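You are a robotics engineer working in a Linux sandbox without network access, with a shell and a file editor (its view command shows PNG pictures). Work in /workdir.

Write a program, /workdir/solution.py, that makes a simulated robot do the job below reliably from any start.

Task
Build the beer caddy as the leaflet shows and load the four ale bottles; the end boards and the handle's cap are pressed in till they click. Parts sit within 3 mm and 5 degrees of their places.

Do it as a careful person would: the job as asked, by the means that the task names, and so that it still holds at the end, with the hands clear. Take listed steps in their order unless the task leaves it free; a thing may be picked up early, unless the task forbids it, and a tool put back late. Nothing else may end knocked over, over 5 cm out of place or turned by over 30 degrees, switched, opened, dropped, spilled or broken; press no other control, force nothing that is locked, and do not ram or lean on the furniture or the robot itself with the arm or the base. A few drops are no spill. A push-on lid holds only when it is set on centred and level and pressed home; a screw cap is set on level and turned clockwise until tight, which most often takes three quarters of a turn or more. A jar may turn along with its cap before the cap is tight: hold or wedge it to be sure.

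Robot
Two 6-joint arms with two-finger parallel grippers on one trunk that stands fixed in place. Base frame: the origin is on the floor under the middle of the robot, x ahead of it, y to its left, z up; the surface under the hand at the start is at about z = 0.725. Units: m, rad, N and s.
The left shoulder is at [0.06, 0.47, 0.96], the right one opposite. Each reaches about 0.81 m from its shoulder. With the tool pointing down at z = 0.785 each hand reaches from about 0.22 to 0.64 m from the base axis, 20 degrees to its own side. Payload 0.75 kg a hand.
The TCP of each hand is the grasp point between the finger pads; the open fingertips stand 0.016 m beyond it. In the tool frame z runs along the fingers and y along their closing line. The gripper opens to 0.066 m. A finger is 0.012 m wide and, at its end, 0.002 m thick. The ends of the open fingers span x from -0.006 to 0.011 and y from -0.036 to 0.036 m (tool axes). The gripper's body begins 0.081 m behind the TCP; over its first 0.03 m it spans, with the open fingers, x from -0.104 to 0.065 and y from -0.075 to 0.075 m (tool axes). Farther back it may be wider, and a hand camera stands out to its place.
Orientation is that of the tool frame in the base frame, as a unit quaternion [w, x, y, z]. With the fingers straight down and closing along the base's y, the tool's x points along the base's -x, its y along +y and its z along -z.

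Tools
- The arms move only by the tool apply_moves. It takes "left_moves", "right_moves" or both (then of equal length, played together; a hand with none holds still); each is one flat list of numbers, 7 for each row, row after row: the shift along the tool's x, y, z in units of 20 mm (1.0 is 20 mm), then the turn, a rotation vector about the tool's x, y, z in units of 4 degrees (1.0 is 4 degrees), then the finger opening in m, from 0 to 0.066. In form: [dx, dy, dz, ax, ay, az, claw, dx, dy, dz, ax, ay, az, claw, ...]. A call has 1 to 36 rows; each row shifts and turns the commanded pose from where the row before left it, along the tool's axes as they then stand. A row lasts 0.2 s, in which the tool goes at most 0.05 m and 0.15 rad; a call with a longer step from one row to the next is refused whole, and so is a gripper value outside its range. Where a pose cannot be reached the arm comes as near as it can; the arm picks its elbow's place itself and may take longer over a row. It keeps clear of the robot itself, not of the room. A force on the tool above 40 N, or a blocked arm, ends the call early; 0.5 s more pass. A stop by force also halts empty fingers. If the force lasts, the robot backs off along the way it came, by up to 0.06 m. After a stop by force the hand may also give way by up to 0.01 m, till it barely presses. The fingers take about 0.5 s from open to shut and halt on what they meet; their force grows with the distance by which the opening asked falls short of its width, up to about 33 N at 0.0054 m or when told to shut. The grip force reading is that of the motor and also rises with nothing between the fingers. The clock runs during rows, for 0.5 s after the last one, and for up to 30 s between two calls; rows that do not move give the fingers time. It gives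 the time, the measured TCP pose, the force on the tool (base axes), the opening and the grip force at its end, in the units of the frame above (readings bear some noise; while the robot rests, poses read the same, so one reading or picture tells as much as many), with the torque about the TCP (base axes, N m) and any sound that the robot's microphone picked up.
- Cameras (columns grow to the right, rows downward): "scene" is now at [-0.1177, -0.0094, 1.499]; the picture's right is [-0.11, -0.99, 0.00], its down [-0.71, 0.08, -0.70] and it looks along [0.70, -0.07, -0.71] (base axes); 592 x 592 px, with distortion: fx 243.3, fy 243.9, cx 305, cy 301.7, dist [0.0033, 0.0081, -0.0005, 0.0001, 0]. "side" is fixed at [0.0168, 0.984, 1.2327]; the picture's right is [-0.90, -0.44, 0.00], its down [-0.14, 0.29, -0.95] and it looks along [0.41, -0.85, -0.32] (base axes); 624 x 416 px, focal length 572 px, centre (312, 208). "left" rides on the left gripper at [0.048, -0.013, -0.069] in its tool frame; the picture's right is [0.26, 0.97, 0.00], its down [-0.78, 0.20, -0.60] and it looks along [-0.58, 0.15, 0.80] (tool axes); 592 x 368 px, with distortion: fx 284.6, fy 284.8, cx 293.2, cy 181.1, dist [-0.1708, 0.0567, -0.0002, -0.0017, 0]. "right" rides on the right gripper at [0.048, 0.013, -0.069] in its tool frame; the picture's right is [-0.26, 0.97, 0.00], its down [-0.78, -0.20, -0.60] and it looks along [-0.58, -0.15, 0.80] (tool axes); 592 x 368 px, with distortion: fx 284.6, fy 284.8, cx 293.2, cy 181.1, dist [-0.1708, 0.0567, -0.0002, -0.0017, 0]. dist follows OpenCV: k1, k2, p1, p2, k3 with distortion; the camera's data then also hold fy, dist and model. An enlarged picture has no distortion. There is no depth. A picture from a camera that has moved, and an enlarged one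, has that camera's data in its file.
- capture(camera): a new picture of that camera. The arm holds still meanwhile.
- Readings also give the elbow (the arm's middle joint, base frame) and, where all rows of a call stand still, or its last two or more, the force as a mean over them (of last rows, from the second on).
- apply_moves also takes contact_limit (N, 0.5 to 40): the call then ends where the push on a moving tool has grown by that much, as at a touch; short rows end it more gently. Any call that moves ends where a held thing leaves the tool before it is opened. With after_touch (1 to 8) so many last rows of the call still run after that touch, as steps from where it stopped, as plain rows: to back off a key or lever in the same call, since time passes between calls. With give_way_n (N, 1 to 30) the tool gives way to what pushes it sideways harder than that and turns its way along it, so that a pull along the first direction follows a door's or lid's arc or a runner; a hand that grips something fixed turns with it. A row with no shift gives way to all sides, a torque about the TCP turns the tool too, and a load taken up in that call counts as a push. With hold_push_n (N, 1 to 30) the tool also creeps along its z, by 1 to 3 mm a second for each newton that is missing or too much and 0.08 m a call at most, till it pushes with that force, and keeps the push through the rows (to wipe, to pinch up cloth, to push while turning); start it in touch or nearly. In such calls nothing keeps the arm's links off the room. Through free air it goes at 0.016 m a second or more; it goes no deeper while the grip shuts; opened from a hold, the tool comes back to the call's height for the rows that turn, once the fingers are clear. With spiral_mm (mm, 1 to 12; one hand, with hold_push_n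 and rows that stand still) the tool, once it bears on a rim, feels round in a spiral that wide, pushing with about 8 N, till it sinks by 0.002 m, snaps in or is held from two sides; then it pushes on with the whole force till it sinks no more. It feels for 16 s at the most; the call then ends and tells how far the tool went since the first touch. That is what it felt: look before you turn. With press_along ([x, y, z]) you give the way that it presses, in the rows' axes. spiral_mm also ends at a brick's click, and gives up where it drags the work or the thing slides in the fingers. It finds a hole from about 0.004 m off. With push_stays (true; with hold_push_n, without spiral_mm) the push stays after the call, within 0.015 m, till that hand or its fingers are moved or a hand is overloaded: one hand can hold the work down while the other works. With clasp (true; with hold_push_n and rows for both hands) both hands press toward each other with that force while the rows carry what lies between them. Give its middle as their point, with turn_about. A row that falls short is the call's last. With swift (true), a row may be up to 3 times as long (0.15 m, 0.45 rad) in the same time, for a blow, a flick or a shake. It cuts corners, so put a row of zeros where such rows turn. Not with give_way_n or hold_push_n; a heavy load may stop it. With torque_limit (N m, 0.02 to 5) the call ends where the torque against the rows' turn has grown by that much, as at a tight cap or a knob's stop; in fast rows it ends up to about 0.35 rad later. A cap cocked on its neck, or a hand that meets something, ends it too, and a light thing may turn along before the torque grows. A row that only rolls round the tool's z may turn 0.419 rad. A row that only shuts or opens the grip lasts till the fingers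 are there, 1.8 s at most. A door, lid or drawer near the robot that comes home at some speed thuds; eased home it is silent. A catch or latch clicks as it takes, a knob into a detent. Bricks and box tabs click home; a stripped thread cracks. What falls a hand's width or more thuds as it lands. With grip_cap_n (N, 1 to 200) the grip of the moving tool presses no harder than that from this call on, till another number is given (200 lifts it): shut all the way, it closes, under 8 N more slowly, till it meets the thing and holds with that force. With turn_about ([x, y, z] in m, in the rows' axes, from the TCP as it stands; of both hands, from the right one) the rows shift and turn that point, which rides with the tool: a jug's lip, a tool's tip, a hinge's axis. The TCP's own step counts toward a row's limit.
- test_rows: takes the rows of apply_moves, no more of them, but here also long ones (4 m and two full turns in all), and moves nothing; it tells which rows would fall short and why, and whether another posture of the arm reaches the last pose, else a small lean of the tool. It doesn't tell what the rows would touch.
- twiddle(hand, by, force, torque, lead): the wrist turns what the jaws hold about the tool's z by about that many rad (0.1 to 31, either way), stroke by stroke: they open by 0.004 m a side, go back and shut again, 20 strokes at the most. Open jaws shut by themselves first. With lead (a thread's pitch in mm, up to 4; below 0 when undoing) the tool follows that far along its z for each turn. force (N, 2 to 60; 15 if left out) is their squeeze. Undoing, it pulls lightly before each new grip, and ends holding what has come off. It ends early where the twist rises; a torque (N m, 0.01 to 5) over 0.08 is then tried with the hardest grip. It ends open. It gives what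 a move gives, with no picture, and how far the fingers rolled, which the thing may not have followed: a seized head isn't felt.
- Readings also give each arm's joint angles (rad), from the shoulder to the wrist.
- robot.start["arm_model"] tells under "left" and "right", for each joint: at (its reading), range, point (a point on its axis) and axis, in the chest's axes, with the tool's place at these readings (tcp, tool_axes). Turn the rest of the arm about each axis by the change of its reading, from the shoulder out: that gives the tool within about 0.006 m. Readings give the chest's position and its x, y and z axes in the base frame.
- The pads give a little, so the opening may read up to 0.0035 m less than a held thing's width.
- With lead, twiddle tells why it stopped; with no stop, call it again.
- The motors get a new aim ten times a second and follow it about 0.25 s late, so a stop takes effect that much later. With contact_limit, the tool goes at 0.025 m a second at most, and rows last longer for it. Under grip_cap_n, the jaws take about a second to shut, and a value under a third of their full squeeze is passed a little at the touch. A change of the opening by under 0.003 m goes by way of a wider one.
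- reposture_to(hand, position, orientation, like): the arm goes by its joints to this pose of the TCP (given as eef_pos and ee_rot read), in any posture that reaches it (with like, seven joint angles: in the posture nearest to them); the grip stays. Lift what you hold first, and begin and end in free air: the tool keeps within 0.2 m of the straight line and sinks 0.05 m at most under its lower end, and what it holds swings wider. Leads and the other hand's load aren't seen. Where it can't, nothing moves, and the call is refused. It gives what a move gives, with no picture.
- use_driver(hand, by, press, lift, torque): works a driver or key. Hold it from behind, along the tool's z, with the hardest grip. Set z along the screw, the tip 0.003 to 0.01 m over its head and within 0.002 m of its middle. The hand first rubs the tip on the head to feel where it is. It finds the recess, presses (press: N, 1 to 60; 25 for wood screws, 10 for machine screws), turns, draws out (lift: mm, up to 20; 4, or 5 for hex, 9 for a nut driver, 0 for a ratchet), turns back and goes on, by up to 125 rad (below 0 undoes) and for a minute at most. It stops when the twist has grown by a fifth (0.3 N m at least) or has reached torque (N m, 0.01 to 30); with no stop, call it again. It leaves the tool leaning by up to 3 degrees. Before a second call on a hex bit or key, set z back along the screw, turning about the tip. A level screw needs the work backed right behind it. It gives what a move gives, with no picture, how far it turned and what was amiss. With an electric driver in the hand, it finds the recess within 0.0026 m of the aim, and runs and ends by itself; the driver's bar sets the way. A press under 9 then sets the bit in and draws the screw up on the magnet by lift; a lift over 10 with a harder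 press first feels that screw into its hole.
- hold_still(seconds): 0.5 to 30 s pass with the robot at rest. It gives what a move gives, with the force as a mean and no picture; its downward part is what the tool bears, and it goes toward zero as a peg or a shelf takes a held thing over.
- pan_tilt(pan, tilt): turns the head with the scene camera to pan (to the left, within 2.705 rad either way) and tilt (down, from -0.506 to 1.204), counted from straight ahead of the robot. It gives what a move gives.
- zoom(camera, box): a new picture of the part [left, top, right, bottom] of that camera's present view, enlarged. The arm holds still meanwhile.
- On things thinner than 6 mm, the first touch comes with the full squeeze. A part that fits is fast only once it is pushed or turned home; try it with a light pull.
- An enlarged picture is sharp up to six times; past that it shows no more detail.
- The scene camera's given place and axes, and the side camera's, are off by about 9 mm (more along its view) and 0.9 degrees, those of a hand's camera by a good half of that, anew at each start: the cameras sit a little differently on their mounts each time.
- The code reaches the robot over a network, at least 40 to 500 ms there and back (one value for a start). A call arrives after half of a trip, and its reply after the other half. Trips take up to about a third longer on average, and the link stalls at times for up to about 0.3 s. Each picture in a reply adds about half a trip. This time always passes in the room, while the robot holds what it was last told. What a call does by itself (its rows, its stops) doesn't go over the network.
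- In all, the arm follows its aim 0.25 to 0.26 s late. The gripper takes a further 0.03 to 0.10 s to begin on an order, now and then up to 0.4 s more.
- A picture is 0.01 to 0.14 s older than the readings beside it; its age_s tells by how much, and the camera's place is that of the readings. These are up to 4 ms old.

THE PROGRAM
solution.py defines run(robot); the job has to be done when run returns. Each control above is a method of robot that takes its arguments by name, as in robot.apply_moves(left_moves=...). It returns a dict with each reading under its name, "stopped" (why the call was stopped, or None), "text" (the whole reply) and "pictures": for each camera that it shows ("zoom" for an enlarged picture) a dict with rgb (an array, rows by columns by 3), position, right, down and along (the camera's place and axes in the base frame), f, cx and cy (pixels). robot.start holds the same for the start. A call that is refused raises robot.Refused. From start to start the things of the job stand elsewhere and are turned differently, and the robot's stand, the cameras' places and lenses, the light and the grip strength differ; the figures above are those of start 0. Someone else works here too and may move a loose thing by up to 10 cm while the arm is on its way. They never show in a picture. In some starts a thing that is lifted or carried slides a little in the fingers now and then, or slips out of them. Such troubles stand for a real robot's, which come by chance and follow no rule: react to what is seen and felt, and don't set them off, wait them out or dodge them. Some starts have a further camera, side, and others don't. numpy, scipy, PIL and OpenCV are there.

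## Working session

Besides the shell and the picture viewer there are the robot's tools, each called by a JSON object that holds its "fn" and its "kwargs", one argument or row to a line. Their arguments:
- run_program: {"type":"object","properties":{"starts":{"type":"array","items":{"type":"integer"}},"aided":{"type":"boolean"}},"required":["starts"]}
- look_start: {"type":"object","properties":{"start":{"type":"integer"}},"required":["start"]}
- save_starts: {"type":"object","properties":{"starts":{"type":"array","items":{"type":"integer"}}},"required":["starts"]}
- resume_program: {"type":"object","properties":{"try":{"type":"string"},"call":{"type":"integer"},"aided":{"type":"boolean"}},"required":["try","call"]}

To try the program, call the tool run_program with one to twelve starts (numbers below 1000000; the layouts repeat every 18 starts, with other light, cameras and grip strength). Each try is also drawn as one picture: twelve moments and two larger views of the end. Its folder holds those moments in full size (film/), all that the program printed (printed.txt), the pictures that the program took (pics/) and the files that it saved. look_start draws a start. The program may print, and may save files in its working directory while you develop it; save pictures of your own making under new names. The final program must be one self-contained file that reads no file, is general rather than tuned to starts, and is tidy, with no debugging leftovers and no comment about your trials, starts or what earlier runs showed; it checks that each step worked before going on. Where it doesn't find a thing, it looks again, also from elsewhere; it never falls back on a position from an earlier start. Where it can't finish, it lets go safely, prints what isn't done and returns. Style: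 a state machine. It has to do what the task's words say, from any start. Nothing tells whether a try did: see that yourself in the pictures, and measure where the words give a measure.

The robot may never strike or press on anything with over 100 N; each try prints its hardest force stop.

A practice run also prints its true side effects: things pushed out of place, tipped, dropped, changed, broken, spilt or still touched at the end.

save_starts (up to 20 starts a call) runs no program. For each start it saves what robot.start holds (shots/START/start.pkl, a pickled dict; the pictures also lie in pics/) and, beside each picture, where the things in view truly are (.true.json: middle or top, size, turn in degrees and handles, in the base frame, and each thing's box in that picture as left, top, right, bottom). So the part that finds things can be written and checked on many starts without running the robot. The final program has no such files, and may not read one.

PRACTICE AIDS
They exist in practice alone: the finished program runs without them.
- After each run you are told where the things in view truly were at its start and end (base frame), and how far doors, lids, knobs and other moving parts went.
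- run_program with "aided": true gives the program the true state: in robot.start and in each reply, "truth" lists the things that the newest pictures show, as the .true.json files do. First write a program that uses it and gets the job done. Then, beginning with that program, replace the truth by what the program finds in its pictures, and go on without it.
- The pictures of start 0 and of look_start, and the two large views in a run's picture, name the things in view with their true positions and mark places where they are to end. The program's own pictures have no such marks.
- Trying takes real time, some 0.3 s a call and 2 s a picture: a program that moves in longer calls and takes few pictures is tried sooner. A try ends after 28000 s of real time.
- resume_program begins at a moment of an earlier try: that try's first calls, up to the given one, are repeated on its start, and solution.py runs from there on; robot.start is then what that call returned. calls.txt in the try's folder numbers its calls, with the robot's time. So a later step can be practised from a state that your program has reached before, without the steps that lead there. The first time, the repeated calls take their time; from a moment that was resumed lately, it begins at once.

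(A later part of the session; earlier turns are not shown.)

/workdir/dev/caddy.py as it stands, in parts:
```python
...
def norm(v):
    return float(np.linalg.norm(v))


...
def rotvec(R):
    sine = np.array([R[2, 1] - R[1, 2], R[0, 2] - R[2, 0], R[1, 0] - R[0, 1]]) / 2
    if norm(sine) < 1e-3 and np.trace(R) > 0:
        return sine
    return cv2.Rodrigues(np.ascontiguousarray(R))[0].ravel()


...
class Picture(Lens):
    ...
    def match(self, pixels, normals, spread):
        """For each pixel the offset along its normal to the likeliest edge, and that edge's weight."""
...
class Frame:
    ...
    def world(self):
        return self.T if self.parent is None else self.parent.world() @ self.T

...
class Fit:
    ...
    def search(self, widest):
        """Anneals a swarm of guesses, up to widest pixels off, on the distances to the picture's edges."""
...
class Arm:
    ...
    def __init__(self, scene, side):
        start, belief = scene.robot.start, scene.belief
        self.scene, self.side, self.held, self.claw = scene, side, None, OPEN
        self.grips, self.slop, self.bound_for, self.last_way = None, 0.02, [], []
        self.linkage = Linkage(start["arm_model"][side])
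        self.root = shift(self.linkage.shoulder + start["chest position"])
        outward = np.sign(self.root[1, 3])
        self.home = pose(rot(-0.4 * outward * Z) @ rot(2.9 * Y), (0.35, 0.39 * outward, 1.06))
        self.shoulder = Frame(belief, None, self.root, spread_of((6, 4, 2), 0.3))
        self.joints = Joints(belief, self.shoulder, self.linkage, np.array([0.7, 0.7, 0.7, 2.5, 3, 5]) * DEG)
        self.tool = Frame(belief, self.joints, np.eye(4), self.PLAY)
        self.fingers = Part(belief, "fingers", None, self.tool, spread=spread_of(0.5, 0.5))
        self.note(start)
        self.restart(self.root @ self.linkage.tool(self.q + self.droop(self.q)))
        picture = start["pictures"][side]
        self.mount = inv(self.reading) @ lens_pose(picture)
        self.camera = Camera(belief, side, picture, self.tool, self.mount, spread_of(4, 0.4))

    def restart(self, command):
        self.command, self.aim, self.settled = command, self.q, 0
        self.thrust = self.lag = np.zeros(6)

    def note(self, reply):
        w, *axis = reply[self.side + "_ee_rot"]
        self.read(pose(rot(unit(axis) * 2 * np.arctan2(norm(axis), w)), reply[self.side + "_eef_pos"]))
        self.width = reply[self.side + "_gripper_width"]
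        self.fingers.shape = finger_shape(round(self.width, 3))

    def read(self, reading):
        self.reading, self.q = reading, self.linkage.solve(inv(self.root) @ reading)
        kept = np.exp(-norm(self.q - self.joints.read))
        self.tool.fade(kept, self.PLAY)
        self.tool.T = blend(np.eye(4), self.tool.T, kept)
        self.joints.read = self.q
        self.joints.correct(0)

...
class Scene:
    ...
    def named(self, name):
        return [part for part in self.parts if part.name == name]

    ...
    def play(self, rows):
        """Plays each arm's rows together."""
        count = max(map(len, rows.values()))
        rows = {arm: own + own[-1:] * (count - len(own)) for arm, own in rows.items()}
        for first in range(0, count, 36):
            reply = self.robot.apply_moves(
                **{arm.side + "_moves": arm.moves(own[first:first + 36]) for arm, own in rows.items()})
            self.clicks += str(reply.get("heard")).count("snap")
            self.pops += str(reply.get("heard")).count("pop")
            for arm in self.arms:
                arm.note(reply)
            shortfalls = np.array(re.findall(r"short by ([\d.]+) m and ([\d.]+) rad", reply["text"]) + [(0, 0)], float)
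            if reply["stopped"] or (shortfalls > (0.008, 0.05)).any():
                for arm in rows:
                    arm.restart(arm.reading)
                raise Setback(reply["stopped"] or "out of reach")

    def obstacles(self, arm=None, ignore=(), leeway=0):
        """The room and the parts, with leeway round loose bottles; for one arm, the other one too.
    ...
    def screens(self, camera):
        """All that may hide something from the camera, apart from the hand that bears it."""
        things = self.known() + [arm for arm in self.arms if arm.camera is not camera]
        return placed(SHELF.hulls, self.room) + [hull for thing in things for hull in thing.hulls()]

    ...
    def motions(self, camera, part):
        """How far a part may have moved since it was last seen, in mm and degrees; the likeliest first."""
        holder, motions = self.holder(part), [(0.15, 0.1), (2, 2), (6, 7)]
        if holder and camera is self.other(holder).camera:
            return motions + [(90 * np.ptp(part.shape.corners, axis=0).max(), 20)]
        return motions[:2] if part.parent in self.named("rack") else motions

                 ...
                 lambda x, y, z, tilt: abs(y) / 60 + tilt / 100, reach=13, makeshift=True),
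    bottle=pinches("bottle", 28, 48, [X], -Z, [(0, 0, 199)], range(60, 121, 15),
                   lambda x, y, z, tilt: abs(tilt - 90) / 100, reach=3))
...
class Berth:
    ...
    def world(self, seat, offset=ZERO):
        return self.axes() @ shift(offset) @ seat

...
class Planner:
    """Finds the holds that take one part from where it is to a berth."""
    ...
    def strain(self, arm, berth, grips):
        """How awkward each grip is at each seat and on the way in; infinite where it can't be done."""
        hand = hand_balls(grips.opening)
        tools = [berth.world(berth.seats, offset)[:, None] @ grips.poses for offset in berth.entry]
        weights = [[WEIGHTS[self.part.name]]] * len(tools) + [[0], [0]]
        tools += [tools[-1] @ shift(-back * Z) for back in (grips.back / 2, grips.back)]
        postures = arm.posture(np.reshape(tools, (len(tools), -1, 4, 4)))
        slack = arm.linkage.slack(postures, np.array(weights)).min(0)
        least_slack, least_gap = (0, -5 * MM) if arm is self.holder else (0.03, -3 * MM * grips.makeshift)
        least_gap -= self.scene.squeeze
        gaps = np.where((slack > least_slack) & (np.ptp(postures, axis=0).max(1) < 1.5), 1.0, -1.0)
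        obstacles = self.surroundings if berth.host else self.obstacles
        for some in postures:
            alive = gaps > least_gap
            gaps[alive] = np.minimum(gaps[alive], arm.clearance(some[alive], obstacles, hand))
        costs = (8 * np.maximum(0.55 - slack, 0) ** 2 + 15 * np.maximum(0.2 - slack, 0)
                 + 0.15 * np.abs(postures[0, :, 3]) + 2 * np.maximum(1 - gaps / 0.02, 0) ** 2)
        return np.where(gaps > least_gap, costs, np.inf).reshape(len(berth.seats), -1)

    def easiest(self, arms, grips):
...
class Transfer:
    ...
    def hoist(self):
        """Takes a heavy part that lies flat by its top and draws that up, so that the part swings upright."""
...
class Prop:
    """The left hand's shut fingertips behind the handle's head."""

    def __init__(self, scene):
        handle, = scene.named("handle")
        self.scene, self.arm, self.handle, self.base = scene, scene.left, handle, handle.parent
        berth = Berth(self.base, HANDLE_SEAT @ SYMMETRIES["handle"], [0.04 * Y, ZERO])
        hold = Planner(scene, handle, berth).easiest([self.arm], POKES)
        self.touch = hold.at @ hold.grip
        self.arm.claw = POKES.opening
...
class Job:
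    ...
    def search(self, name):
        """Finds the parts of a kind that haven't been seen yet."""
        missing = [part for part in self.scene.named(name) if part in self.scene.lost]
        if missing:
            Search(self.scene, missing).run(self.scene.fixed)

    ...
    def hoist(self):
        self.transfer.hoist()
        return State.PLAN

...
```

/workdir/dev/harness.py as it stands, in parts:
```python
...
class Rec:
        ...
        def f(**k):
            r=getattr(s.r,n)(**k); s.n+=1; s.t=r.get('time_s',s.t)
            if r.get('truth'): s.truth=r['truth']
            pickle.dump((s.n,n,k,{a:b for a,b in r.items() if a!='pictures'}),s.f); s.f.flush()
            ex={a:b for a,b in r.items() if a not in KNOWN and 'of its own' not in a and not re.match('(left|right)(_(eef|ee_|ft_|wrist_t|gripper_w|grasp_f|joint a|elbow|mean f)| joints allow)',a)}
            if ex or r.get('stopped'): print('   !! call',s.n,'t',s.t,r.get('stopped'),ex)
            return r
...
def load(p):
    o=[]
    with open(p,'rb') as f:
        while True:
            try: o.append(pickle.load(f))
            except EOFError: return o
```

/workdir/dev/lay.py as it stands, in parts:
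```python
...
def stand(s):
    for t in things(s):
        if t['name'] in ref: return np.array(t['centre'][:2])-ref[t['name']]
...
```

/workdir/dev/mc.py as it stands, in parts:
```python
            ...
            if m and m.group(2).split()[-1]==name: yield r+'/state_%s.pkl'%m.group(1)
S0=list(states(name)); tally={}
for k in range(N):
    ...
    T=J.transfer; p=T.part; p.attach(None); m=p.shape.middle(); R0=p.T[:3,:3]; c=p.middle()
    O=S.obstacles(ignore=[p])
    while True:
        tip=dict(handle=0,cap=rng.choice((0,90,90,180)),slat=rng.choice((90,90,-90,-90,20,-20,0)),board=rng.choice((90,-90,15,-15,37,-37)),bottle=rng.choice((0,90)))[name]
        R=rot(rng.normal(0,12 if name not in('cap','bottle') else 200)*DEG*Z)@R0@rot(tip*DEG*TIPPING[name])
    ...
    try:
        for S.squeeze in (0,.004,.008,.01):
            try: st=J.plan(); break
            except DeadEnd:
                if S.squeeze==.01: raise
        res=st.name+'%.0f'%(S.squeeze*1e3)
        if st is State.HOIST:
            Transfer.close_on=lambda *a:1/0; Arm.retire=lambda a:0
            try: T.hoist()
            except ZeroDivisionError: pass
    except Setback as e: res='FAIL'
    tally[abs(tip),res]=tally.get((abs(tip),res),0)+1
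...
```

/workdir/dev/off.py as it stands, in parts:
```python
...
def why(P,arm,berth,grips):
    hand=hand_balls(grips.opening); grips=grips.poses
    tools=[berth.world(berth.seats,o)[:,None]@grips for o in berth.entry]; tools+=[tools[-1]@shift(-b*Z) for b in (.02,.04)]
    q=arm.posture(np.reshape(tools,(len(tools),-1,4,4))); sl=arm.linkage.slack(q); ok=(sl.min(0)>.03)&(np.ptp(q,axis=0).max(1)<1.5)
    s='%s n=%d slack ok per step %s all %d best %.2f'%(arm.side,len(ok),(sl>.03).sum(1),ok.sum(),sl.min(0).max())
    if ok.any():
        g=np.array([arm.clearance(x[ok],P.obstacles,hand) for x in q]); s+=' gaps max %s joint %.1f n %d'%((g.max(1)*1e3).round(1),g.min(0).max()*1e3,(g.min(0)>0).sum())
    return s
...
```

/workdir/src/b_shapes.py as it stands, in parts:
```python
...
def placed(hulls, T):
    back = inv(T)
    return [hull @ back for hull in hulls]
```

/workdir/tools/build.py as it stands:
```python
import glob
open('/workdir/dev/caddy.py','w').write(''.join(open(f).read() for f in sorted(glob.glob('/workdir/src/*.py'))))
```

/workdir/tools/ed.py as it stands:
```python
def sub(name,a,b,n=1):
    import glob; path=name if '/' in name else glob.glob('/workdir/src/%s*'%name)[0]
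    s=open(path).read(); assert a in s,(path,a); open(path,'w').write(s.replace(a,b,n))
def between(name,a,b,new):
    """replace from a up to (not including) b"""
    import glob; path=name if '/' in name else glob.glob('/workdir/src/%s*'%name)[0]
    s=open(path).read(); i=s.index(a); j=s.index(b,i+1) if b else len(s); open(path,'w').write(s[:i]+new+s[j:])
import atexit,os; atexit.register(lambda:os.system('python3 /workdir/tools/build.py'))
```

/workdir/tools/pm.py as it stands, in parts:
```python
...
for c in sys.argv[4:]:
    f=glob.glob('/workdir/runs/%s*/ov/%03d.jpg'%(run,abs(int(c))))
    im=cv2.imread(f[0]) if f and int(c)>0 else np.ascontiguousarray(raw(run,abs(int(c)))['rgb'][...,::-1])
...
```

View /tmp/m.png

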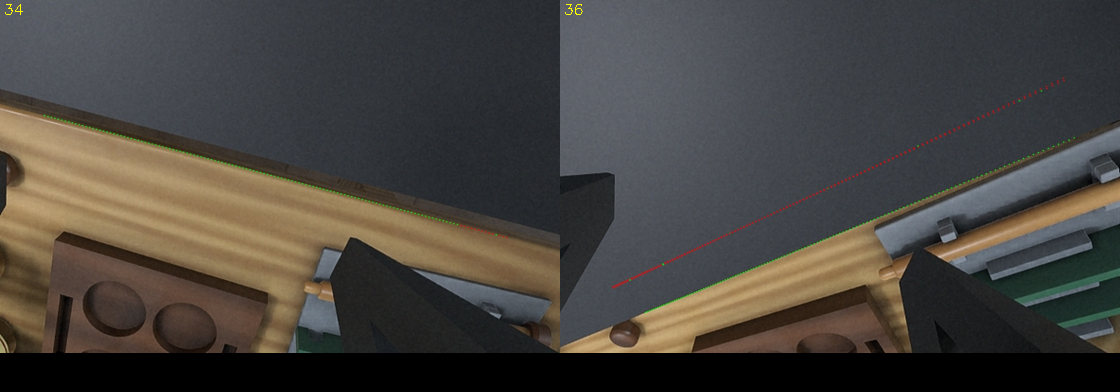

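```bash
cd /workdir && cat > dev/a_.py <<'EOF'
from off import *
import glob,json
for d in sorted(glob.glob('/workdir/runs/04[2-8]_*')):
    s=int(d.split('start')[1].split('_')[0]); tr=310+lay.stand(s%18)[0]*1e3
    if s not in (76,84,93,95,102,107,111,113,130,103): continue
    L=[l.strip() for l in open(d+'/log.txt') if 'brink' in l]
    print(s,'true',tr)
    for l in L:
        n=int(l.split()[1]); f=glob.glob(d+'/pics/%03d_*.json'%n); p=json.load(open(f[0]))['position'] if f else [0,0,0]
        print('   ',l[:75],np.round(p,2),'shadow to %.0f'%(175+110*(175-p[0]*1e3)/(p[2]*1e3-835)))
EOF
cd dev; python3 a_.py
```

```text
76 true 209.99999999999997
    see 42 left brink ok 0.83/133/z2 moved 0.2 mm 0.2 deg [ 0.17 -0.59  1.34] shadow to 176
    spot 42 left brink [230.  -0.] [226,0,86]0.98 [226,-24,85]0.98 [226,36,85]0 [ 0.17 -0.59  1.34] shadow to 176
    see 44 left brink ok 0.97/133/z1 moved 1.5 mm 0.1 deg [0.33 0.87 1.18] shadow to 125
84 true 260.0
    spot 42 right brink False [ 0.38 -0.03  1.12] shadow to 96
    see 46 right brink ok 0.98/133/z1 moved 0.3 mm 0.0 deg [-0.06 -1.    1.57] shadow to 210
    spot 46 right brink [280. -18.] [274,-72,68]0.83 [274,-42,68]0.88 [274,-102 [-0.06 -1.    1.57] shadow to 210
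    see 48 right brink ok 0.95/133/z1 moved 2.0 mm 0.2 deg [-0.06 -1.    1.57] shadow to 210
93 true 260.0
    see 36 left brink ok 0.78/132/z2 0.91/132/z0 moved 0.7 mm 0.0 deg [0.63 0.48 1.55] shadow to 105
    spot 36 left brink [275.  84.] [274,84,90]0.99 [274,108,89]0.99 [274,60,86] [0.63 0.48 1.55] shadow to 105
    see 38 left brink ok 0.99/133/z0 moved 0.3 mm 0.0 deg [0 0 0] shadow to 152
95 true 260.0
    spot 32 right brink False [-0.04 -1.    1.32] shadow to 223
    see 35 left brink ok 0.88/133/z2 moved 0.2 mm 0.2 deg [0 0 0] shadow to 152
    spot 35 left brink [274. 102.] [268,102,85]0.98 [268,60,85]0.98 [268,132,83 [0 0 0] shadow to 152
    see 37 left brink ok 0.84/133/z6 moved 9.4 mm 0.7 deg [0 0 0] shadow to 152
102 true 260.0
    spot 35 right brink False [ 0.6  -0.68  1.46] shadow to 100
    see 38 right brink ok 0.97/133/z1 moved 0.1 mm 0.1 deg [ 0.6  -0.68  1.46] shadow to 100
    spot 38 right brink [275.  18.] [268,-30,74]0.81 [268,-72,74]0.73 [268,-132 [ 0.6  -0.68  1.46] shadow to 100
    see 41 left brink ok 0.91/132/z1 moved 0.8 mm 0.4 deg [0 0 0] shadow to 152
103 true 310.0
    see 37 right brink ok 0.98/122/z1 moved 0.1 mm 0.1 deg [0 0 0] shadow to 152
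    spot 37 right brink [299. -18.] [298,-90,91]0.68 [298,-114,90]0.63 [298,-66 [0 0 0] shadow to 152
    see 39 right brink ok 0.99/133/z0 moved 0.6 mm 0.2 deg [0 0 0] shadow to 152
107 true 210.00000000000006
    see 37 right brink ok 0.99/133/z0 moved 0.1 mm 0.0 deg [0.66 0.53 1.4 ] shadow to 81
    spot 37 right brink [195. -36.] [196,-36,79]0.99 [196,-78,79]0.99 [196,-102 [0.66 0.53 1.4 ] shadow to 81
    see 39 right brink ok 0.00/103/z0 -0.00/104/z6 0.84/102/z5 moved 28.3 mm 0. [0 0 0] shadow to 152
111 true 260.0
    see 48 left brink ok 0.78/121/z1 0.96/123/z1 moved 1.2 mm 0.4 deg [0 0 0] shadow to 152
    spot 48 left brink [271. -48.] [268,12,90]0.90 [268,-12,88]0.96 [274,48,88] [0 0 0] shadow to 152
    see 51 right brink ok 0.93/119/z1 moved 0.9 mm 0.1 deg [0 0 0] shadow to 152
113 true 260.0
    spot 33 right brink False [-0.11  0.    1.5 ] shadow to 223
    see 36 left brink ok 0.74/133/z2 0.78/133/z0 0.79/133/z0 moved 0.8 mm 0.2 d [0 0 0] shadow to 152
    spot 36 left brink [270. -30.] [268,-6,90]0.96 [268,-30,90]0.99 [268,24,88] [0 0 0] shadow to 152
    see 39 right brink ok 0.78/133/z1 0.79/133/z1 0.80/133/z0 moved 1.6 mm 0.3  [0 0 0] shadow to 152
130 true 209.99999999999997
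    see 34 left brink ok 0.87/133/z1 moved 0.4 mm 0.1 deg [-0.14  0.01  1.48] shadow to 228
    spot 34 left brink [213. 180.] [208,156,96]0.98 [208,132,96]0.98 [208,96,95 [-0.14  0.01  1.48] shadow to 228
    see 36 left brink ok 0.06/133/z0 0.06/133/z0 0.82/133/z7 moved 42.8 mm 0.3  [0 0 0] shadow to 152
```

```bash
cd /workdir && python3 - <<'EOF'
import cv2,glob,numpy as np
ims=[]
for s,cs in ((93,(36,38)),(102,(38,41)),(76,(42,44)),(107,(37,39))):
    d=glob.glob('runs/04*_start%d'%s)[0]
    for c in cs:
        im=cv2.imread(d+'/ov/%03d.jpg'%c); k=min(400/im.shape[1],260/im.shape[0]); im=cv2.resize(im,None,fx=k,fy=k,interpolation=cv2.INTER_AREA); o=np.zeros((260,400,3),np.uint8); o[:im.shape[0],:im.shape[1]]=im[:260,:400]; cv2.putText(o,'%d %d'%(s,c),(4,16),0,.5,(0,255,255)); ims.append(o)
cv2.imwrite('/tmp/m.png',np.vstack([np.hstack(ims[:4]),np.hstack(ims[4:])]))
EOF
```

```text
(no output)
```

View /tmp/m.png

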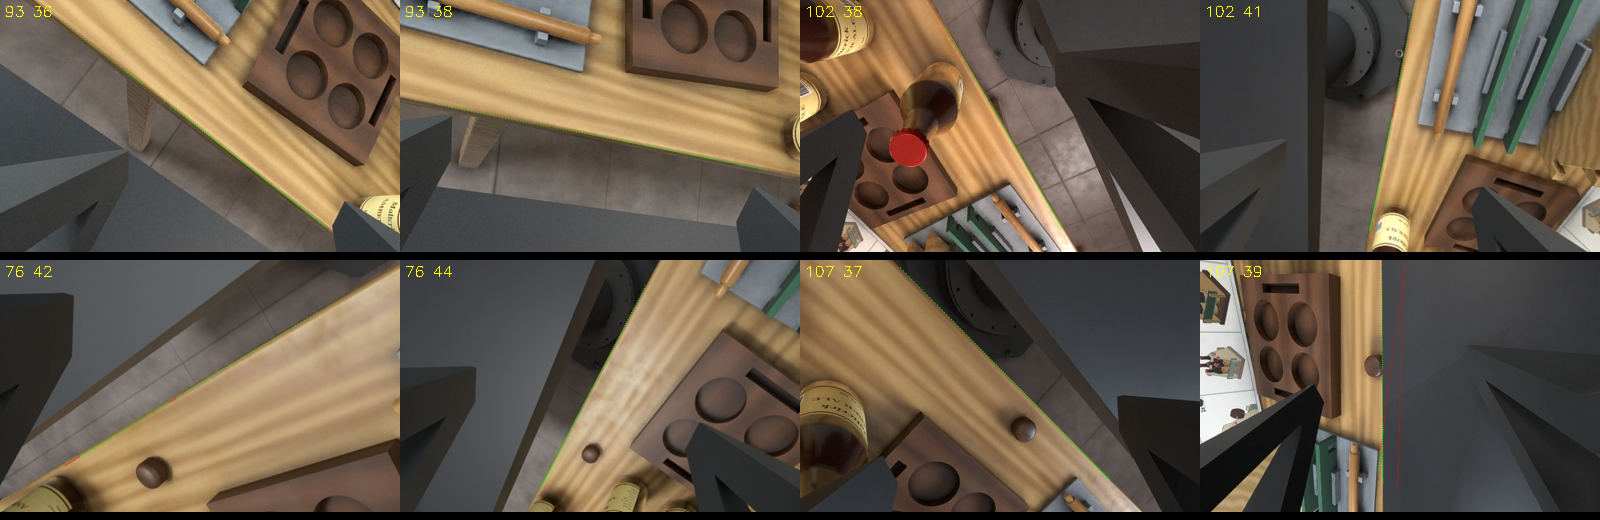

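```bash
cd /workdir && cat > dev/a_.py <<'EOF'
from off import *
import glob
for d in sorted(glob.glob('/workdir/runs/04[2-8]_*')):
    F=sorted(glob.glob(d+'/state_*.pkl'),key=lambda f:int(f.split('_')[-1][:-4]))
    s=int(d.split('start')[1].split('_')[0]); tr=310+lay.stand(s%18)[0]*1e3
    rk=next(t['centre'] for l in load(d+'/log.pkl') for t in l[3].get('truth') or [] if 'rack' in t['name'])
    out=''
    for f in (F[3],F[min(len(F)-1,22)]):
        J=pickle.load(open(f,'rb')); out+=' | brink %+.0f rack %+.0f z %+.0f'%(J.brink.world()[0,3]*1e3-tr,(J.rack.world()[0,3]-rk[0])*1e3,J.rack.world()[2,3]*1e3-725)
    print(s,'room %+.0f'%(J.scene.room[0,3]*1e3-tr),out,'yaw %.1f y %.0f'%(rotvec(J.brink.world()[:3,:3])[2]/DEG,J.brink.world()[1,3]*1e3))
EOF
cd dev; python3 a_.py
```

```text
76 room +19  | brink +19 rack +8 z +0 | brink +18 rack +8 z +0 yaw 0.7 y -0
79 room +4  | brink +4 rack -1 z +0 | brink +5 rack -1 z +0 yaw 0.4 y -108
86 room -2  | brink +1 rack -5 z +0 | brink +1 rack -6 z +0 yaw -0.3 y -90
87 room -6  | brink -7 rack -18 z +0 | brink -7 rack -18 z -0 yaw 1.1 y -12
75 room +4  | brink +4 rack -1 z +0 | brink +4 rack -1 z +0 yaw -0.1 y 36
77 room +3  | brink +4 rack -1 z -0 | brink +4 rack -1 z -0 yaw -0.1 y -24
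81 room +6  | brink +6 rack +2 z -0 | brink +6 rack +2 z -0 yaw 0.1 y 18
84 room +19  | brink +20 rack +14 z -0 | brink +20 rack +14 z -0 yaw -0.5 y -18
90 room -2  | brink -3 rack -11 z -0 | brink -1 rack -10 z -0 yaw 0.6 y 18
93 room +15  | brink +16 rack +14 z +0 | brink +17 rack +15 z +0 yaw -0.6 y 84
95 room +17  | brink +17 rack +8 z +0 | brink +18 rack +9 z +0 yaw -0.4 y 102
96 room +4  | brink +4 rack +1 z -0 | brink +4 rack +1 z -0 yaw 0.3 y -156
100 room +7  | brink +5 rack +1 z +0 | brink +5 rack +1 z -0 yaw 0.1 y 96
102 room +14  | brink +14 rack +11 z -0 | brink +14 rack +11 z -0 yaw -0.9 y 18
103 room -11  | brink -10 rack -15 z -1 | brink -10 rack -15 z -0 yaw -0.2 y -18
99 room +2  | brink +4 rack +0 z +0 | brink +4 rack +1 z +0 yaw -0.1 y 6
106 room -4  | brink -5 rack -12 z +0 | brink -5 rack -11 z +0 yaw 0.3 y 36
107 room +12  | brink +14 rack -21 z -0 | brink +13 rack -21 z +0 yaw 0.5 y -36
108 room -3  | brink -4 rack -4 z -0 | brink -4 rack -4 z +0 yaw -1.3 y -150
119 room -5  | brink -7 rack -6 z -0 | brink -6 rack -5 z -0 yaw -0.8 y -48
111 room +11  | brink +13 rack +9 z -0 | brink +13 rack +10 z +0 yaw -0.5 y -48
113 room +11  | brink +12 rack +5 z +0 | brink +11 rack +4 z +0 yaw -0.1 y -30
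122 room -6  | brink -1 rack -4 z -0 | brink -0 rack -4 z -0 yaw -0.2 y -48
124 room +3  | brink +1 rack -2 z +0 | brink +0 rack -2 z +0 yaw -0.1 y 54
126 room +5  | brink +4 rack -2 z -0 | brink +3 rack -2 z -0 yaw 0.1 y -156
127 room +2  | brink +0 rack -1 z +0 | brink +1 rack -1 z +1 yaw -0.5 y -204
128 room -7  | brink -5 rack -10 z -0 | brink -5 rack -11 z +0 yaw 0.5 y 36
130 room +45  | brink +46 rack -2 z +0 | brink +46 rack -2 z +0 yaw 0.2 y 181
132 room +1  | brink +2 rack -4 z -0 | brink +2 rack -4 z -0 yaw 0.0 y -144
133 room +5  | brink +6 rack +0 z +0 | brink +6 rack +0 z +0 yaw 0.8 y 66
135 room +5  | brink +3 rack -2 z +0 | brink +3 rack -2 z +0 yaw 0.7 y -12
136 room -2  | brink -2 rack -5 z -0 | brink -2 rack -5 z -0 yaw -0.4 y 0
```

```bash
cd /workdir && cat > dev/slips.py <<'EOF'
from harness import *
import glob
for d in sorted(glob.glob('/workdir/runs/0[4-9][0-9]_*')):
    if not os.path.exists(d+'/log.txt'): continue
    txt=open(d+'/log.txt').read().split('\n'); L=None; title=''; ng=0; tg=0
    for i,l in enumerate(txt):
        m=re.match(r"([A-Z_]+) call (\d+) t (\d+) cpu \d+ (.*)$",l)
        if m:
            title=m.group(4).split('[')[0][:24]; st=m.group(1)
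            if st=='GRASP': ng+=1
            if st=='RECOVER' and re.search('left the (tool|fingers)',txt[i-1]):
                L=L or {l[0]:l for l in load(d+'/log.pkl')}; n=int(m.group(2)); name=[w for w in ('bottle','cap','slat','board','handle','base') if w in title][0]
                r=L[n][3]; side='left' if 'left hand' in txt[i-1] else 'right'; p=r[side+'_eef_pos']
                g=max(c for c in range(1,n) if L[c][1]=='apply_moves' and side+'_moves' in L[c][2] and L[c][2][side+'_moves'][-1]>0)
                tr=[t for c in range(n,n+12) if c in L for t in L[c][3].get('truth') or [] if t['name'].split()[-1]==name]
                t=tr and min(tr,key=lambda t:norm(np.subtract(t['centre'][:2],p[:2]))-t['tilt'])
                print(d[-12:],'grasp#',ng,txt[i-1][:6],title,'held %.0fs'%(r['time_s']-L[g][3]['time_s']),'from',np.round(L[g][3][side+'_eef_pos'],2),'at',np.round(p,2),'->',t and (t['centre'],t['tilt']),'FORCED' if any('DROP' in x for x in txt[i-8:i]) else '')
EOF
cd dev; python3 slips.py
```

```text
/040_start44 grasp# 1 CARRY: the base  held 6s from [ 0.47 -0.1   0.76] at [ 0.47 -0.1   0.79] -> ([0.47, -0.112, 0.736], 0) 
/040_start44 grasp# 2 CARRY: the base  held 7s from [ 0.47 -0.11  0.76] at [ 0.47 -0.09  0.79] -> ([0.476, -0.106, 0.736], 0) 
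/040_start56 grasp# 1 CARRY: the base  held 8s from [ 0.51 -0.06  0.76] at [ 0.52 -0.03  0.8 ] -> ([0.508, -0.036, 0.736], 0) 
/040_start56 grasp# 3 CARRY: the base  held 8s from [ 0.51 -0.04  0.76] at [ 0.52 -0.02  0.81] -> ([0.507, -0.019, 0.736], 0) 
/041_start83 grasp# 6 CARRY: the front slat  held 9s from [0.48 0.29 0.77] at [0.43 0.18 1.  ] -> ([0.476, 0.286, 0.753], 0) 
045_start102 grasp# 13 HOIST: the front right bottle  held 13s from [ 0.56 -0.28  0.77] at [ 0.42 -0.25  0.96] -> ([0.428, -0.247, 0.828], 0) 
045_start103 grasp# 2 GRASP: the base  held 5s from [ 0.54 -0.11  0.76] at [ 0.54 -0.11  0.79] -> ([0.536, -0.112, 0.736], 0) 
/045_start99 grasp# 10 GRASP: the back left bottle  held 5s from [ 0.44 -0.14  0.92] at [ 0.44 -0.15  0.96] -> ([0.437, -0.143, 0.828], 0) 
046_start119 grasp# 13 CARRY: the front left bottle  held 9s from [ 0.56 -0.09  0.93] at [ 0.57 -0.09  1.05] -> ([0.568, -0.093, 0.828], 0) 
047_start122 grasp# 9 CARRY: the handle  held 8s from [0.43 0.24 0.76] at [0.45 0.23 0.92] -> ([0.453, 0.17, 0.741], 90) 
047_start124 grasp# 16 GRASP: the front right bottle  held 5s from [ 0.53 -0.17  0.9 ] at [ 0.53 -0.17  0.94] -> ([0.541, -0.169, 0.828], 0) 
048_start133 grasp# 9 FIT: s the handle's cap  held 27s from [ 0.47 -0.18  0.75] at [ 0.41 -0.16  0.93] -> ([0.15, -0.197, 0.015], 87) 
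```

```bash
cd /workdir && awk '/LOCATE call 56/,/call 84/' runs/048_start130/log.txt | cut -c1-160 | tail -28; echo; awk '/PLAN call 19[0-9]/,/FIT call/' runs/048_start128/log.txt | cut -c1-160 | head -30
```

```text
      see 57 scene bottle ok 0.88/26/z1 moved 0.7 mm 0.0 deg
      see 57 scene bottle ok 0.63/104/z1 0.62/104/z0 0.61/104/z0 moved 0.4 mm 0.0 deg
      see 57 scene bottle ok 0.59/82/z2 0.61/83/z1 0.61/83/z1 moved 1.1 mm 0.2 deg
      see 59 right bottle ok 0.90/177/z0 moved 0.2 mm 0.0 deg
PLAN call 59 t 123 cpu 13 aside bottle 
GRASP call 59 t 123 cpu 13 aside bottle r[  0  -5 186] z[ 0.6  0.2 -0.8][ 0.9  0.5  1.6 -0.6  0.7 -2.1]
      see 64 right bottle ok 0.91/137/z1 moved 0.8 mm 0.0 deg
  grip right 66 0 -> 26.4
      see 68 right bottle ok 0.84/34/z2 moved 4.7 mm 1.1 deg
PLAN call 68 t 150 cpu 13 aside bottle 
CARRY call 68 t 150 cpu 13 aside bottle 
FIT call 69 t 154 cpu 13 aside bottle 
      see 70 right bottle ok 0.92/34/z0 moved 1.0 mm 0.5 deg
      see 71 side bottle ok 0.82/155/z4 moved 4.4 mm 2.5 deg
RELEASE call 74 t 167 cpu 13 aside bottle 
  grip right 75 0.046 -> 45.6
CHECK call 76 t 172 cpu 13 aside bottle 
      see 78 right bottle ok 0.74/164/z9 moved 15.1 mm 0.3 deg
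  seated? [ -4.2 -12.2   0.    0.    0.    0. ]
      see 80 right bottle ok 0.82/163/z3 moved 3.2 mm 0.2 deg
  seated? [ -3.5 -13.3  -0.    0.    0.    0. ]
      see 82 right bottle ok 0.91/178/z2 moved 1.2 mm 0.1 deg
  seated? [ -3.9 -13.6   0.   -0.    0.    0. ]
CHECK: the bottle doesn't sit in its place
RECOVER call 82 t 186 cpu 14 aside bottle 
      see 84 right bottle ok 0.87/181/z1 moved 1.2 mm 0.0 deg
  seated? [ -4.2 -14.5   0.   -0.    0.    0. ]
CHOOSE call 84 t 191 cpu 14 aside bottle 

PLAN call 198 t 484 cpu 25 the back slat 
GRASP call 198 t 484 cpu 26 the back slat l[ 0 11 32] z[ 0.  -0.5 -0.9][0.5 0.6 1.9 0.9 0.5 1.3]
      see 201 left slat ok 0.90/170/z1 moved 0.4 mm 0.7 deg
  grip left 203 0 -> 7.2
      see 205 left slat ok 0.92/73/z2 moved 1.7 mm 5.1 deg
PLAN call 205 t 504 cpu 26 the back slat 
PLAN: there is no way to move the slat
RECOVER call 205 t 504 cpu 26 the back slat 
      see 206 left slat ok 0.97/74/z1 moved 2.7 mm 2.2 deg
      see 208 right slat ok 0.54/229/z10 0.68/229/z4 0.73/229/z1 0.74/228/z1 moved 4.0 mm 7.5 deg
      see 210 right base ok 0.91/1003/z2 moved 0.3 mm 0.2 deg
PLAN call 210 t 516 cpu 27 the back slat 
CARRY call 210 t 516 cpu 27 the back slat 
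FIT call 212 t 527 cpu 27 the back slat 
```

```bash
cd /workdir && cat > /tmp/e.py <<'EOF'
from ed import *
sub('g','return placed(SHELF.hulls, self.room) + [hull for thing','return placed(SHELF.hulls, self.room) + TRUNK.hulls + [hull for thing')
sub('g','''motions[:2] if part.parent in self.named("rack") else''','''motions[:2] if part.parent in self.named("rack") or part.name == "brink" else''')
sub('g','''                    arm.restart(arm.reading)
''','''                    arm.restart(arm.reading)
                    if "left the tool" not in str(reply["stopped"]):
                        arm.stopped_in.append(arm.q)
''')
sub('f','''        self.grips, self.slop, self.bound_for, self.last_way = None, 0.02, [], []
''','''        self.grips, self.slop, self.bound_for, self.last_way, self.stopped_in = None, 0.02, [], [], []
''')
sub('i','''+ 2 * np.maximum(1 - gaps / 0.02, 0) ** 2)
''','''+ 2 * np.maximum(1 - gaps / 0.02, 0) ** 2
                 + 5 * sum(np.abs(postures - q).max(2).min(0) < 0.3 for q in arm.stopped_in))
''')
EOF
cd tools && PYTHONPATH=. python3 /tmp/e.py; cd ../dev; python3 - <<'EOF'
s=open('mc.py').read()
s=s.replace("    O=S.obstacles(ignore=[p])\n","""    for a in S.arms: a.__dict__.setdefault('stopped_in',[])
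    if name=='bottle': S.parts=[x for x in S.parts if x is p or x.name!='bottle' or x.parent]
    O=S.obstacles(ignore=[p])
""").replace("bottle=rng.choice((0,90))","bottle=90")
s=s.replace('''            try: T.hoist()
            except ZeroDivisionError: pass
''','''            for S.squeeze in (0,.004,.008,.01):
                try: T.hoist()
                except ZeroDivisionError: res='HOIST%.0f'%(S.squeeze*1e3); break
                except DeadEnd:
                    if S.squeeze==.01: print(why(*LAST)); raise
''').replace("S0=list(","""_e=Planner.easiest
def easiest(P,arms,g):
    global LAST; LAST=P,arms[-1],P.berth,g; return _e(P,arms,g)
Planner.easiest=easiest
S0=list(""")
open('mc.py','w').write(s)
EOF
timeout 500 python3 mc.py bottle 50 | cut -c1-200
```

```text
right n=18 slack ok per step [7 5 3 3 1 1 1 1 1] all 1 best 0.04 gaps max [ 49.6  26.5   5.    3.2 -11.   17.4 -12.2   2.2  16.6] joint -12.2 n 0
6_start108/state_445.pkl tip 90 room [ 275. -437.   30.] caddy [ 182. -212.   19.] z [0.5 0.9 0. ] 0s
right n=18 slack ok per step [0 0 0 0 0 0 0 0 0] all 0 best -0.18
6_start108/state_488.pkl tip 90 room [ 251. -200.   30.] caddy [157.  25.  19.] z [-0.3  0.9 -0. ] 0s
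right n=18 slack ok per step [9 9 9 9 9 9 9 9 9] all 9 best 0.53 gaps max [ 50.   50.   50.   40.7  14.5   0.3 -11.5  -8.2  -4. ] joint -11.5 n 0
6_start108/state_538.pkl tip 90 room [ 123. -424.   30.] caddy [  29. -200.   19.] z [-0.6  0.8 -0. ] 0s
right n=18 slack ok per step [3 3 2 1 1 0 0 0 1] all 0 best -0.18
6_start119/state_746.pkl tip 90 room [ 227. -402.   30.] caddy [ 130. -144.   19.] z [0.8 0.6 0. ] 0s
right n=18 slack ok per step [0 2 5 8 9 9 9 9 9] all 0 best -0.18
6_start119/state_765.pkl tip 90 room [ 193. -425.   40.] caddy [  95. -167.   29.] z [-0.8  0.6  0.1] 0s
right n=18 slack ok per step [0 0 2 4 4 6 6 6 6] all 0 best -0.18
6_start119/state_791.pkl tip 90 room [ 287. -431.   30.] caddy [ 190. -173.   19.] z [-0.2 -1.  -0. ] 0s
right n=18 slack ok per step [2 4 6 8 9 9 9 9 9] all 1 best 0.06 gaps max [46.8 50.  33.3 19.6 27.4 32.9 16.2 30.5 32.3] joint 16.2 n 1
6_start119/state_847.pkl tip 90 room [ 174. -418.   30.] caddy [  76. -160.   19.] z [-0.9 -0.3  0. ] 0s
right n=18 slack ok per step [6 6 5 5 5 4 3 3 3] all 3 best 0.39 gaps max [ 50.   50.   43.1  15.7   6.4  -7.6 -17.9 -15.8 -13.4] joint -17.9 n 0
7_start111/state_553.pkl tip 90 room [ 102. -429.   30.] caddy [   4. -184.   19.] z [0.8 0.6 0. ] 0s
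right n=18 slack ok per step [7 8 9 9 9 9 9 9 9] all 5 best 0.51 gaps max [ 27.9  50.   50.   29.1  -4.4 -20.4 -28.7 -24.3 -18.6] joint -28.8 n 0
7_start111/state_599.pkl tip 90 room [ 196. -411.   30.] caddy [  98. -166.   19.] z [-0.9  0.4  0. ] 0s
right n=18 slack ok per step [6 6 9 9 9 9 9 9 9] all 4 best 0.46 gaps max [ 19.8  45.2  50.   26.8  -8.3 -13.6 -15.  -16.1 -17.2] joint -18.1 n 0
7_start113/state_491.pkl tip 90 room [ 200. -419.   30.] caddy [ 102. -181.   19.] z [-1.   0.2 -0. ] 0s
right n=18 slack ok per step [0 0 0 2 2 4 4 4 4] all 0 best -0.18
7_start124/state_571.pkl tip 90 room [ 226. -313.   30.] caddy [131. -64.  19.] z [-0.1 -1.  -0. ] 0s
right n=18 slack ok per step [5 6 3 2 1 1 0 1 1] all 0 best -0.07
7_start124/state_618.pkl tip 90 room [ 189. -408.   30.] caddy [  93. -159.   19.] z [0.4 0.9 0. ] 0s
right n=18 slack ok per step [6 3 3 1 1 0 0 0 1] all 0 best -0.18
7_start124/state_685.pkl tip 90 room [ 263. -476.   32.] caddy [ 168. -226.   21.] z [0.4 0.9 0. ] 0s
right n=18 slack ok per step [9 9 9 9 9 9 9 9 9] all 9 best 0.34 gaps max [ 44.4  50.   50.   50.   16.5  -4.8 -17.   -8.1   1.7] joint -17.0 n 0
6_start108/state_396.pkl tip 90 room [ 191. -420.   30.] caddy [  97. -198.   19.] z [-0.4  0.9 -0. ] 0s
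right n=18 slack ok per step [1 1 1 0 0 0 0 0 0] all 0 best -0.18
6_start108/state_488.pkl tip 90 room [ 257. -306.   30.] caddy [163. -81.  19.] z [ 0.  1. -0.] 0s
right n=18 slack ok per step [1 2 3 4 4 3 3 3 3] all 0 best -0.16
6_start119/state_746.pkl tip 90 room [ 205. -473.   30.] caddy [ 108. -214.   19.] z [-0.9 -0.5  0. ] 0s
right n=18 slack ok per step [2 5 6 8 9 9 9 9 9] all 1 best 0.09 gaps max [ 44.9  50.   32.8  -0.4 -10.7 -11.7 -14.9  -9.2  -1.5] joint -14.9 n 0
6_start119/state_765.pkl tip 90 room [ 163. -420.   40.] caddy [  65. -162.   29.] z [-1.   0.2  0.1] 0s
right n=18 slack ok per step [7 7 5 3 3 3 1 3 3] all 1 best 0.20 gaps max [50.  50.  50.  50.  38.7 22.9  7.  15.2 26.4] joint 7.0 n 1
6_start119/state_791.pkl tip 90 room [ 210. -472.   30.] caddy [ 113. -213.   19.] z [ 0.6  0.8 -0. ] 0s
right n=18 slack ok per step [4 3 1 1 0 0 0 0 0] all 0 best -0.18
6_start119/state_847.pkl tip 90 room [ 233. -386.   30.] caddy [ 135. -128.   19.] z [0.1 1.  0. ] 0s
right n=18 slack ok per step [0 2 4 6 6 8 8 8 8] all 0 best -0.17
7_start113/state_445.pkl tip 90 room [ 255. -299.   30.] caddy [155. -64.  19.] z [-0.5 -0.9 -0. ] 0s
right n=18 slack ok per step [2 4 6 9 9 9 9 9 9] all 2 best 0.20 gaps max [ -6.2 -18.4 -17.3  -5.  -10.4 -14.   -9.3  -4.7 -14.5] joint -19.7 n 0
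7_start113/state_540.pkl tip 90 room [ 276. -426.   30.] caddy [ 178. -189.   19.] z [ 0.2 -1.   0. ] 0s
right n=18 slack ok per step [1 4 6 8 9 9 9 9 9] all 0 best 0.10
7_start113/state_587.pkl tip 90 room [ 247. -372.   30.] caddy [ 149. -135.   19.] z [-0.5 -0.9  0. ] 0s
right n=18 slack ok per step [9 9 8 7 5 5 5 5 5] all 5 best 0.33 gaps max [ 50.   50.   50.   19.7  -4.  -12.1 -18.8 -18.2 -13. ] joint -19.2 n 0
7_start124/state_510.pkl tip 90 room [  18. -404.   30.] caddy [ -78. -157.   19.] z [0.9 0.4 0. ] 0s
bottle [(90, 'FAIL', 23), (90, 'HOIST0', 18), (90, 'HOIST4', 4), (90, 'HOIST8', 5)]
```

```bash
cd /workdir && cat > /tmp/e.py <<'EOF'
from ed import *
sub('i','[(0, 0, 199)], range(60, 121, 15)','[(0, 0, 199)], range(45, 136, 15)')
EOF
cd tools && PYTHONPATH=. python3 /tmp/e.py; cd ../dev; timeout 300 python3 mc.py bottle 50 | tail -1; cat ../tools/dry.sh; cd ..; timeout 280 bash tools/dry.sh "4" "17" | cut -c1-260 | tail -12
```

```text
bottle [(90, 'FAIL', 23), (90, 'HOIST0', 18), (90, 'HOIST4', 4), (90, 'HOIST8', 5)]
#!/bin/bash
cd /workdir/dev; (python3 off.py $1 > /tmp/o1.txt 2>&1 &  python3 off.py $2 > /tmp/o2.txt 2>&1; wait); cat /tmp/o1.txt /tmp/o2.txt | grep -E "^==|^[A-Z_]+:|sim|bottle.*>|route|Trace|Error|Not done|aside" | cut -c1-150 | awk '/^==/{printf "\n"} {printf "%s |", $0}' | sed 's/ [rl]\[[^]]*\] z\[[^]]*\]//g; s/  */ /g; s/route None \([0-9.]*s [a-z]*\)[^|]*/route None \1/g'; echo

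== layout 4 [-0.1 0.15] | aside bottle[ 0.49 -0.09] cost 0.8 cpu 3 | aside cap[ 0.24 -0.1 ] cost 3.5 cpu 1 | aside bottle[ 0.49 -0.01] cost 2.4 cpu 3 | sim 951 cpu 23 11 |
== layout 17 [-0.1 0. ] | aside cap[ 0.24 -0.22] cost 3.5 cpu 3 | route None 2.2s left| route 66 1.6s left [0.22 0.54 1.66 1.21 1.16 1.06] [0.97 0.3 1.65 1.19 0.93 1.46] [0.48 0.2 0.91] [ 0.23 -0.04 1.02] [9. 9.] | aside bottle[ 0.42 -0.28] cost 0.5 cpu 1 | si
```

```bash
cd /workdir/dev; timeout 300 python3 mc.py bottle 12 | cut -c1-200 | head -8; cat ../src/d_linkage.py | sed -n 1,66p; tail -2 /tmp/o2.txt | cut -c1-200
```

```text
right n=22 slack ok per step [7 5 3 3 1 1 1 1 1] all 1 best 0.04 gaps max [ 50.   26.8   5.2   3.3 -10.9  17.5 -12.2   2.2  16.6] joint -12.2 n 0
6_start108/state_445.pkl tip 90 room [ 275. -437.   30.] caddy [ 182. -212.   19.] z [0.5 0.9 0. ] 0s
right n=22 slack ok per step [0 0 0 0 0 0 0 0 0] all 0 best -0.18
6_start108/state_488.pkl tip 90 room [ 251. -200.   30.] caddy [157.  25.  19.] z [-0.3  0.9 -0. ] 0s
right n=22 slack ok per step [11 11 11 11 11 11 11 11 11] all 11 best 0.53 gaps max [ 50.   50.   50.   40.8  14.6   0.5 -11.5  -8.2  -4. ] joint -11.5 n 0
6_start108/state_538.pkl tip 90 room [ 123. -424.   30.] caddy [  29. -200.   19.] z [-0.6  0.8 -0. ] 0s
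right n=22 slack ok per step [3 3 2 1 1 0 0 0 1] all 0 best -0.18
6_start119/state_746.pkl tip 90 room [ 227. -402.   30.] caddy [ 130. -144.   19.] z [0.8 0.6 0. ] 0s
# ---------------------------------------------------------------- the arm's linkage

class Linkage:
    """Kinematics of one arm from its shoulder, for one or many postures at a time."""

    AXES = (2, 1, 1, 2, 1, 2)
    WEIGHTS = {2: 6.2, 3: 5.9, 6: 2.1}
    STRENGTH = 9.55

    def __init__(self, model):
        at, limits, points, axes = (np.delete(model[key], 2, 0) for key in ("at", "range", "point", "axis"))
        upper, fore, hand = points[2] - points[1], points[4] - points[2], model["tcp"] - points[4]
        self.shoulder = points[1]
        self.lengths = (0, norm(upper), norm(fore), 0, 0, norm(hand))
        self.signs = np.where(np.array(self.AXES) == 2, axes[0][2], 1)
        bend = np.arctan2(upper @ np.cross(axes[1], Z), upper[2]) - at[1]
        self.bends = np.array([0, bend, -bend, 0, 0, 0])
        self.low, self.high = limits[:, 0] + 0.08, limits[:, 1] - 0.08
        self.high[1], self.low[2], self.low[4] = limits[1, 1], bend + 0.18, 0.2

    def links(self, q):
        angles = q * self.signs + self.bends
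        frames = [np.eye(4)]
        for joint, (axis, length) in enumerate(zip(self.AXES, self.lengths)):
            a, b = (axis + 1) % 3, (axis + 2) % 3
            hinge = np.zeros(angles.shape[:-1] + (4, 4)) + np.eye(4)
            hinge[..., a, a] = hinge[..., b, b] = np.cos(angles[..., joint])
            hinge[..., b, a] = np.sin(angles[..., joint])
            hinge[..., a, b] = -hinge[..., b, a]
            hinge[..., :3, 3] = length * hinge[..., :3, 2]
            frames.append(frames[-1] @ hinge)
        return frames

    def tool(self, q):
        return self.links(q)[-1]

    def jacobian(self, q):
        """The tool's twist, in its own frame, for a turn of each joint."""
        frames = self.links(q)
        back = inv(frames[-1])
        return np.array([adjoint(back @ T)[:, 3 + axis] for T, axis in zip(frames, self.AXES)]).T * self.signs

    def solve(self, T):
        """The posture for a tool pose; beyond the reach the elbow comes out straight."""
        _, upper, fore, _, _, hand = self.lengths
        x, y, z = np.moveaxis(T[..., :3, 3] - hand * T[..., :3, 2], -1, 0)
        cosine = (x * x + y * y + z * z - upper ** 2 - fore ** 2) / (2 * upper * fore)
        elbow = np.arccos(np.clip(cosine, -1, 1))
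        lift = np.arctan2(np.hypot(x, y), z) - np.arctan2(fore * np.sin(elbow), upper + fore * np.cos(elbow))
        angles = np.stack([np.arctan2(y, x), lift, elbow, 0 * x, 0 * x, 0 * x], -1)
        forearm = self.tool((angles - self.bends) * self.signs)
        R = np.swapaxes(forearm[..., :3, :3], -1, -2) @ T[..., :3, :3]
        angles[..., 3] = np.arctan2(R[..., 1, 2], R[..., 0, 2])
        angles[..., 4] = np.arccos(np.clip(R[..., 2, 2], -1, 1))
        angles[..., 5] = np.arctan2(R[..., 2, 1], -R[..., 2, 0])
        return (angles - self.bends) * self.signs

    def slack(self, q, weight=0):
        """How far a posture keeps from the joints' limits and from the most that the shoulder can lift."""
        upper, fore = q[..., 1] + self.bends[1], q[..., 1] + q[..., 2]
        hand = np.cos(q[..., 4]) * np.sin(fore) + np.sin(q[..., 4]) * np.cos(q[..., 3]) * np.cos(fore)
        reaches = np.cumsum(np.stack([np.sin(upper), np.sin(fore), hand], -1) * np.take(self.lengths, (1, 2, 5)), -1)
        torque = reaches @ [*self.WEIGHTS.values()] + weight * reaches[..., 2]
        return np.minimum(np.minimum(q - self.low, self.high - q).min(-1), (self.STRENGTH - torque) / 3)


The caddy is built and loaded.
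  sim 903 cpu 22 11
```

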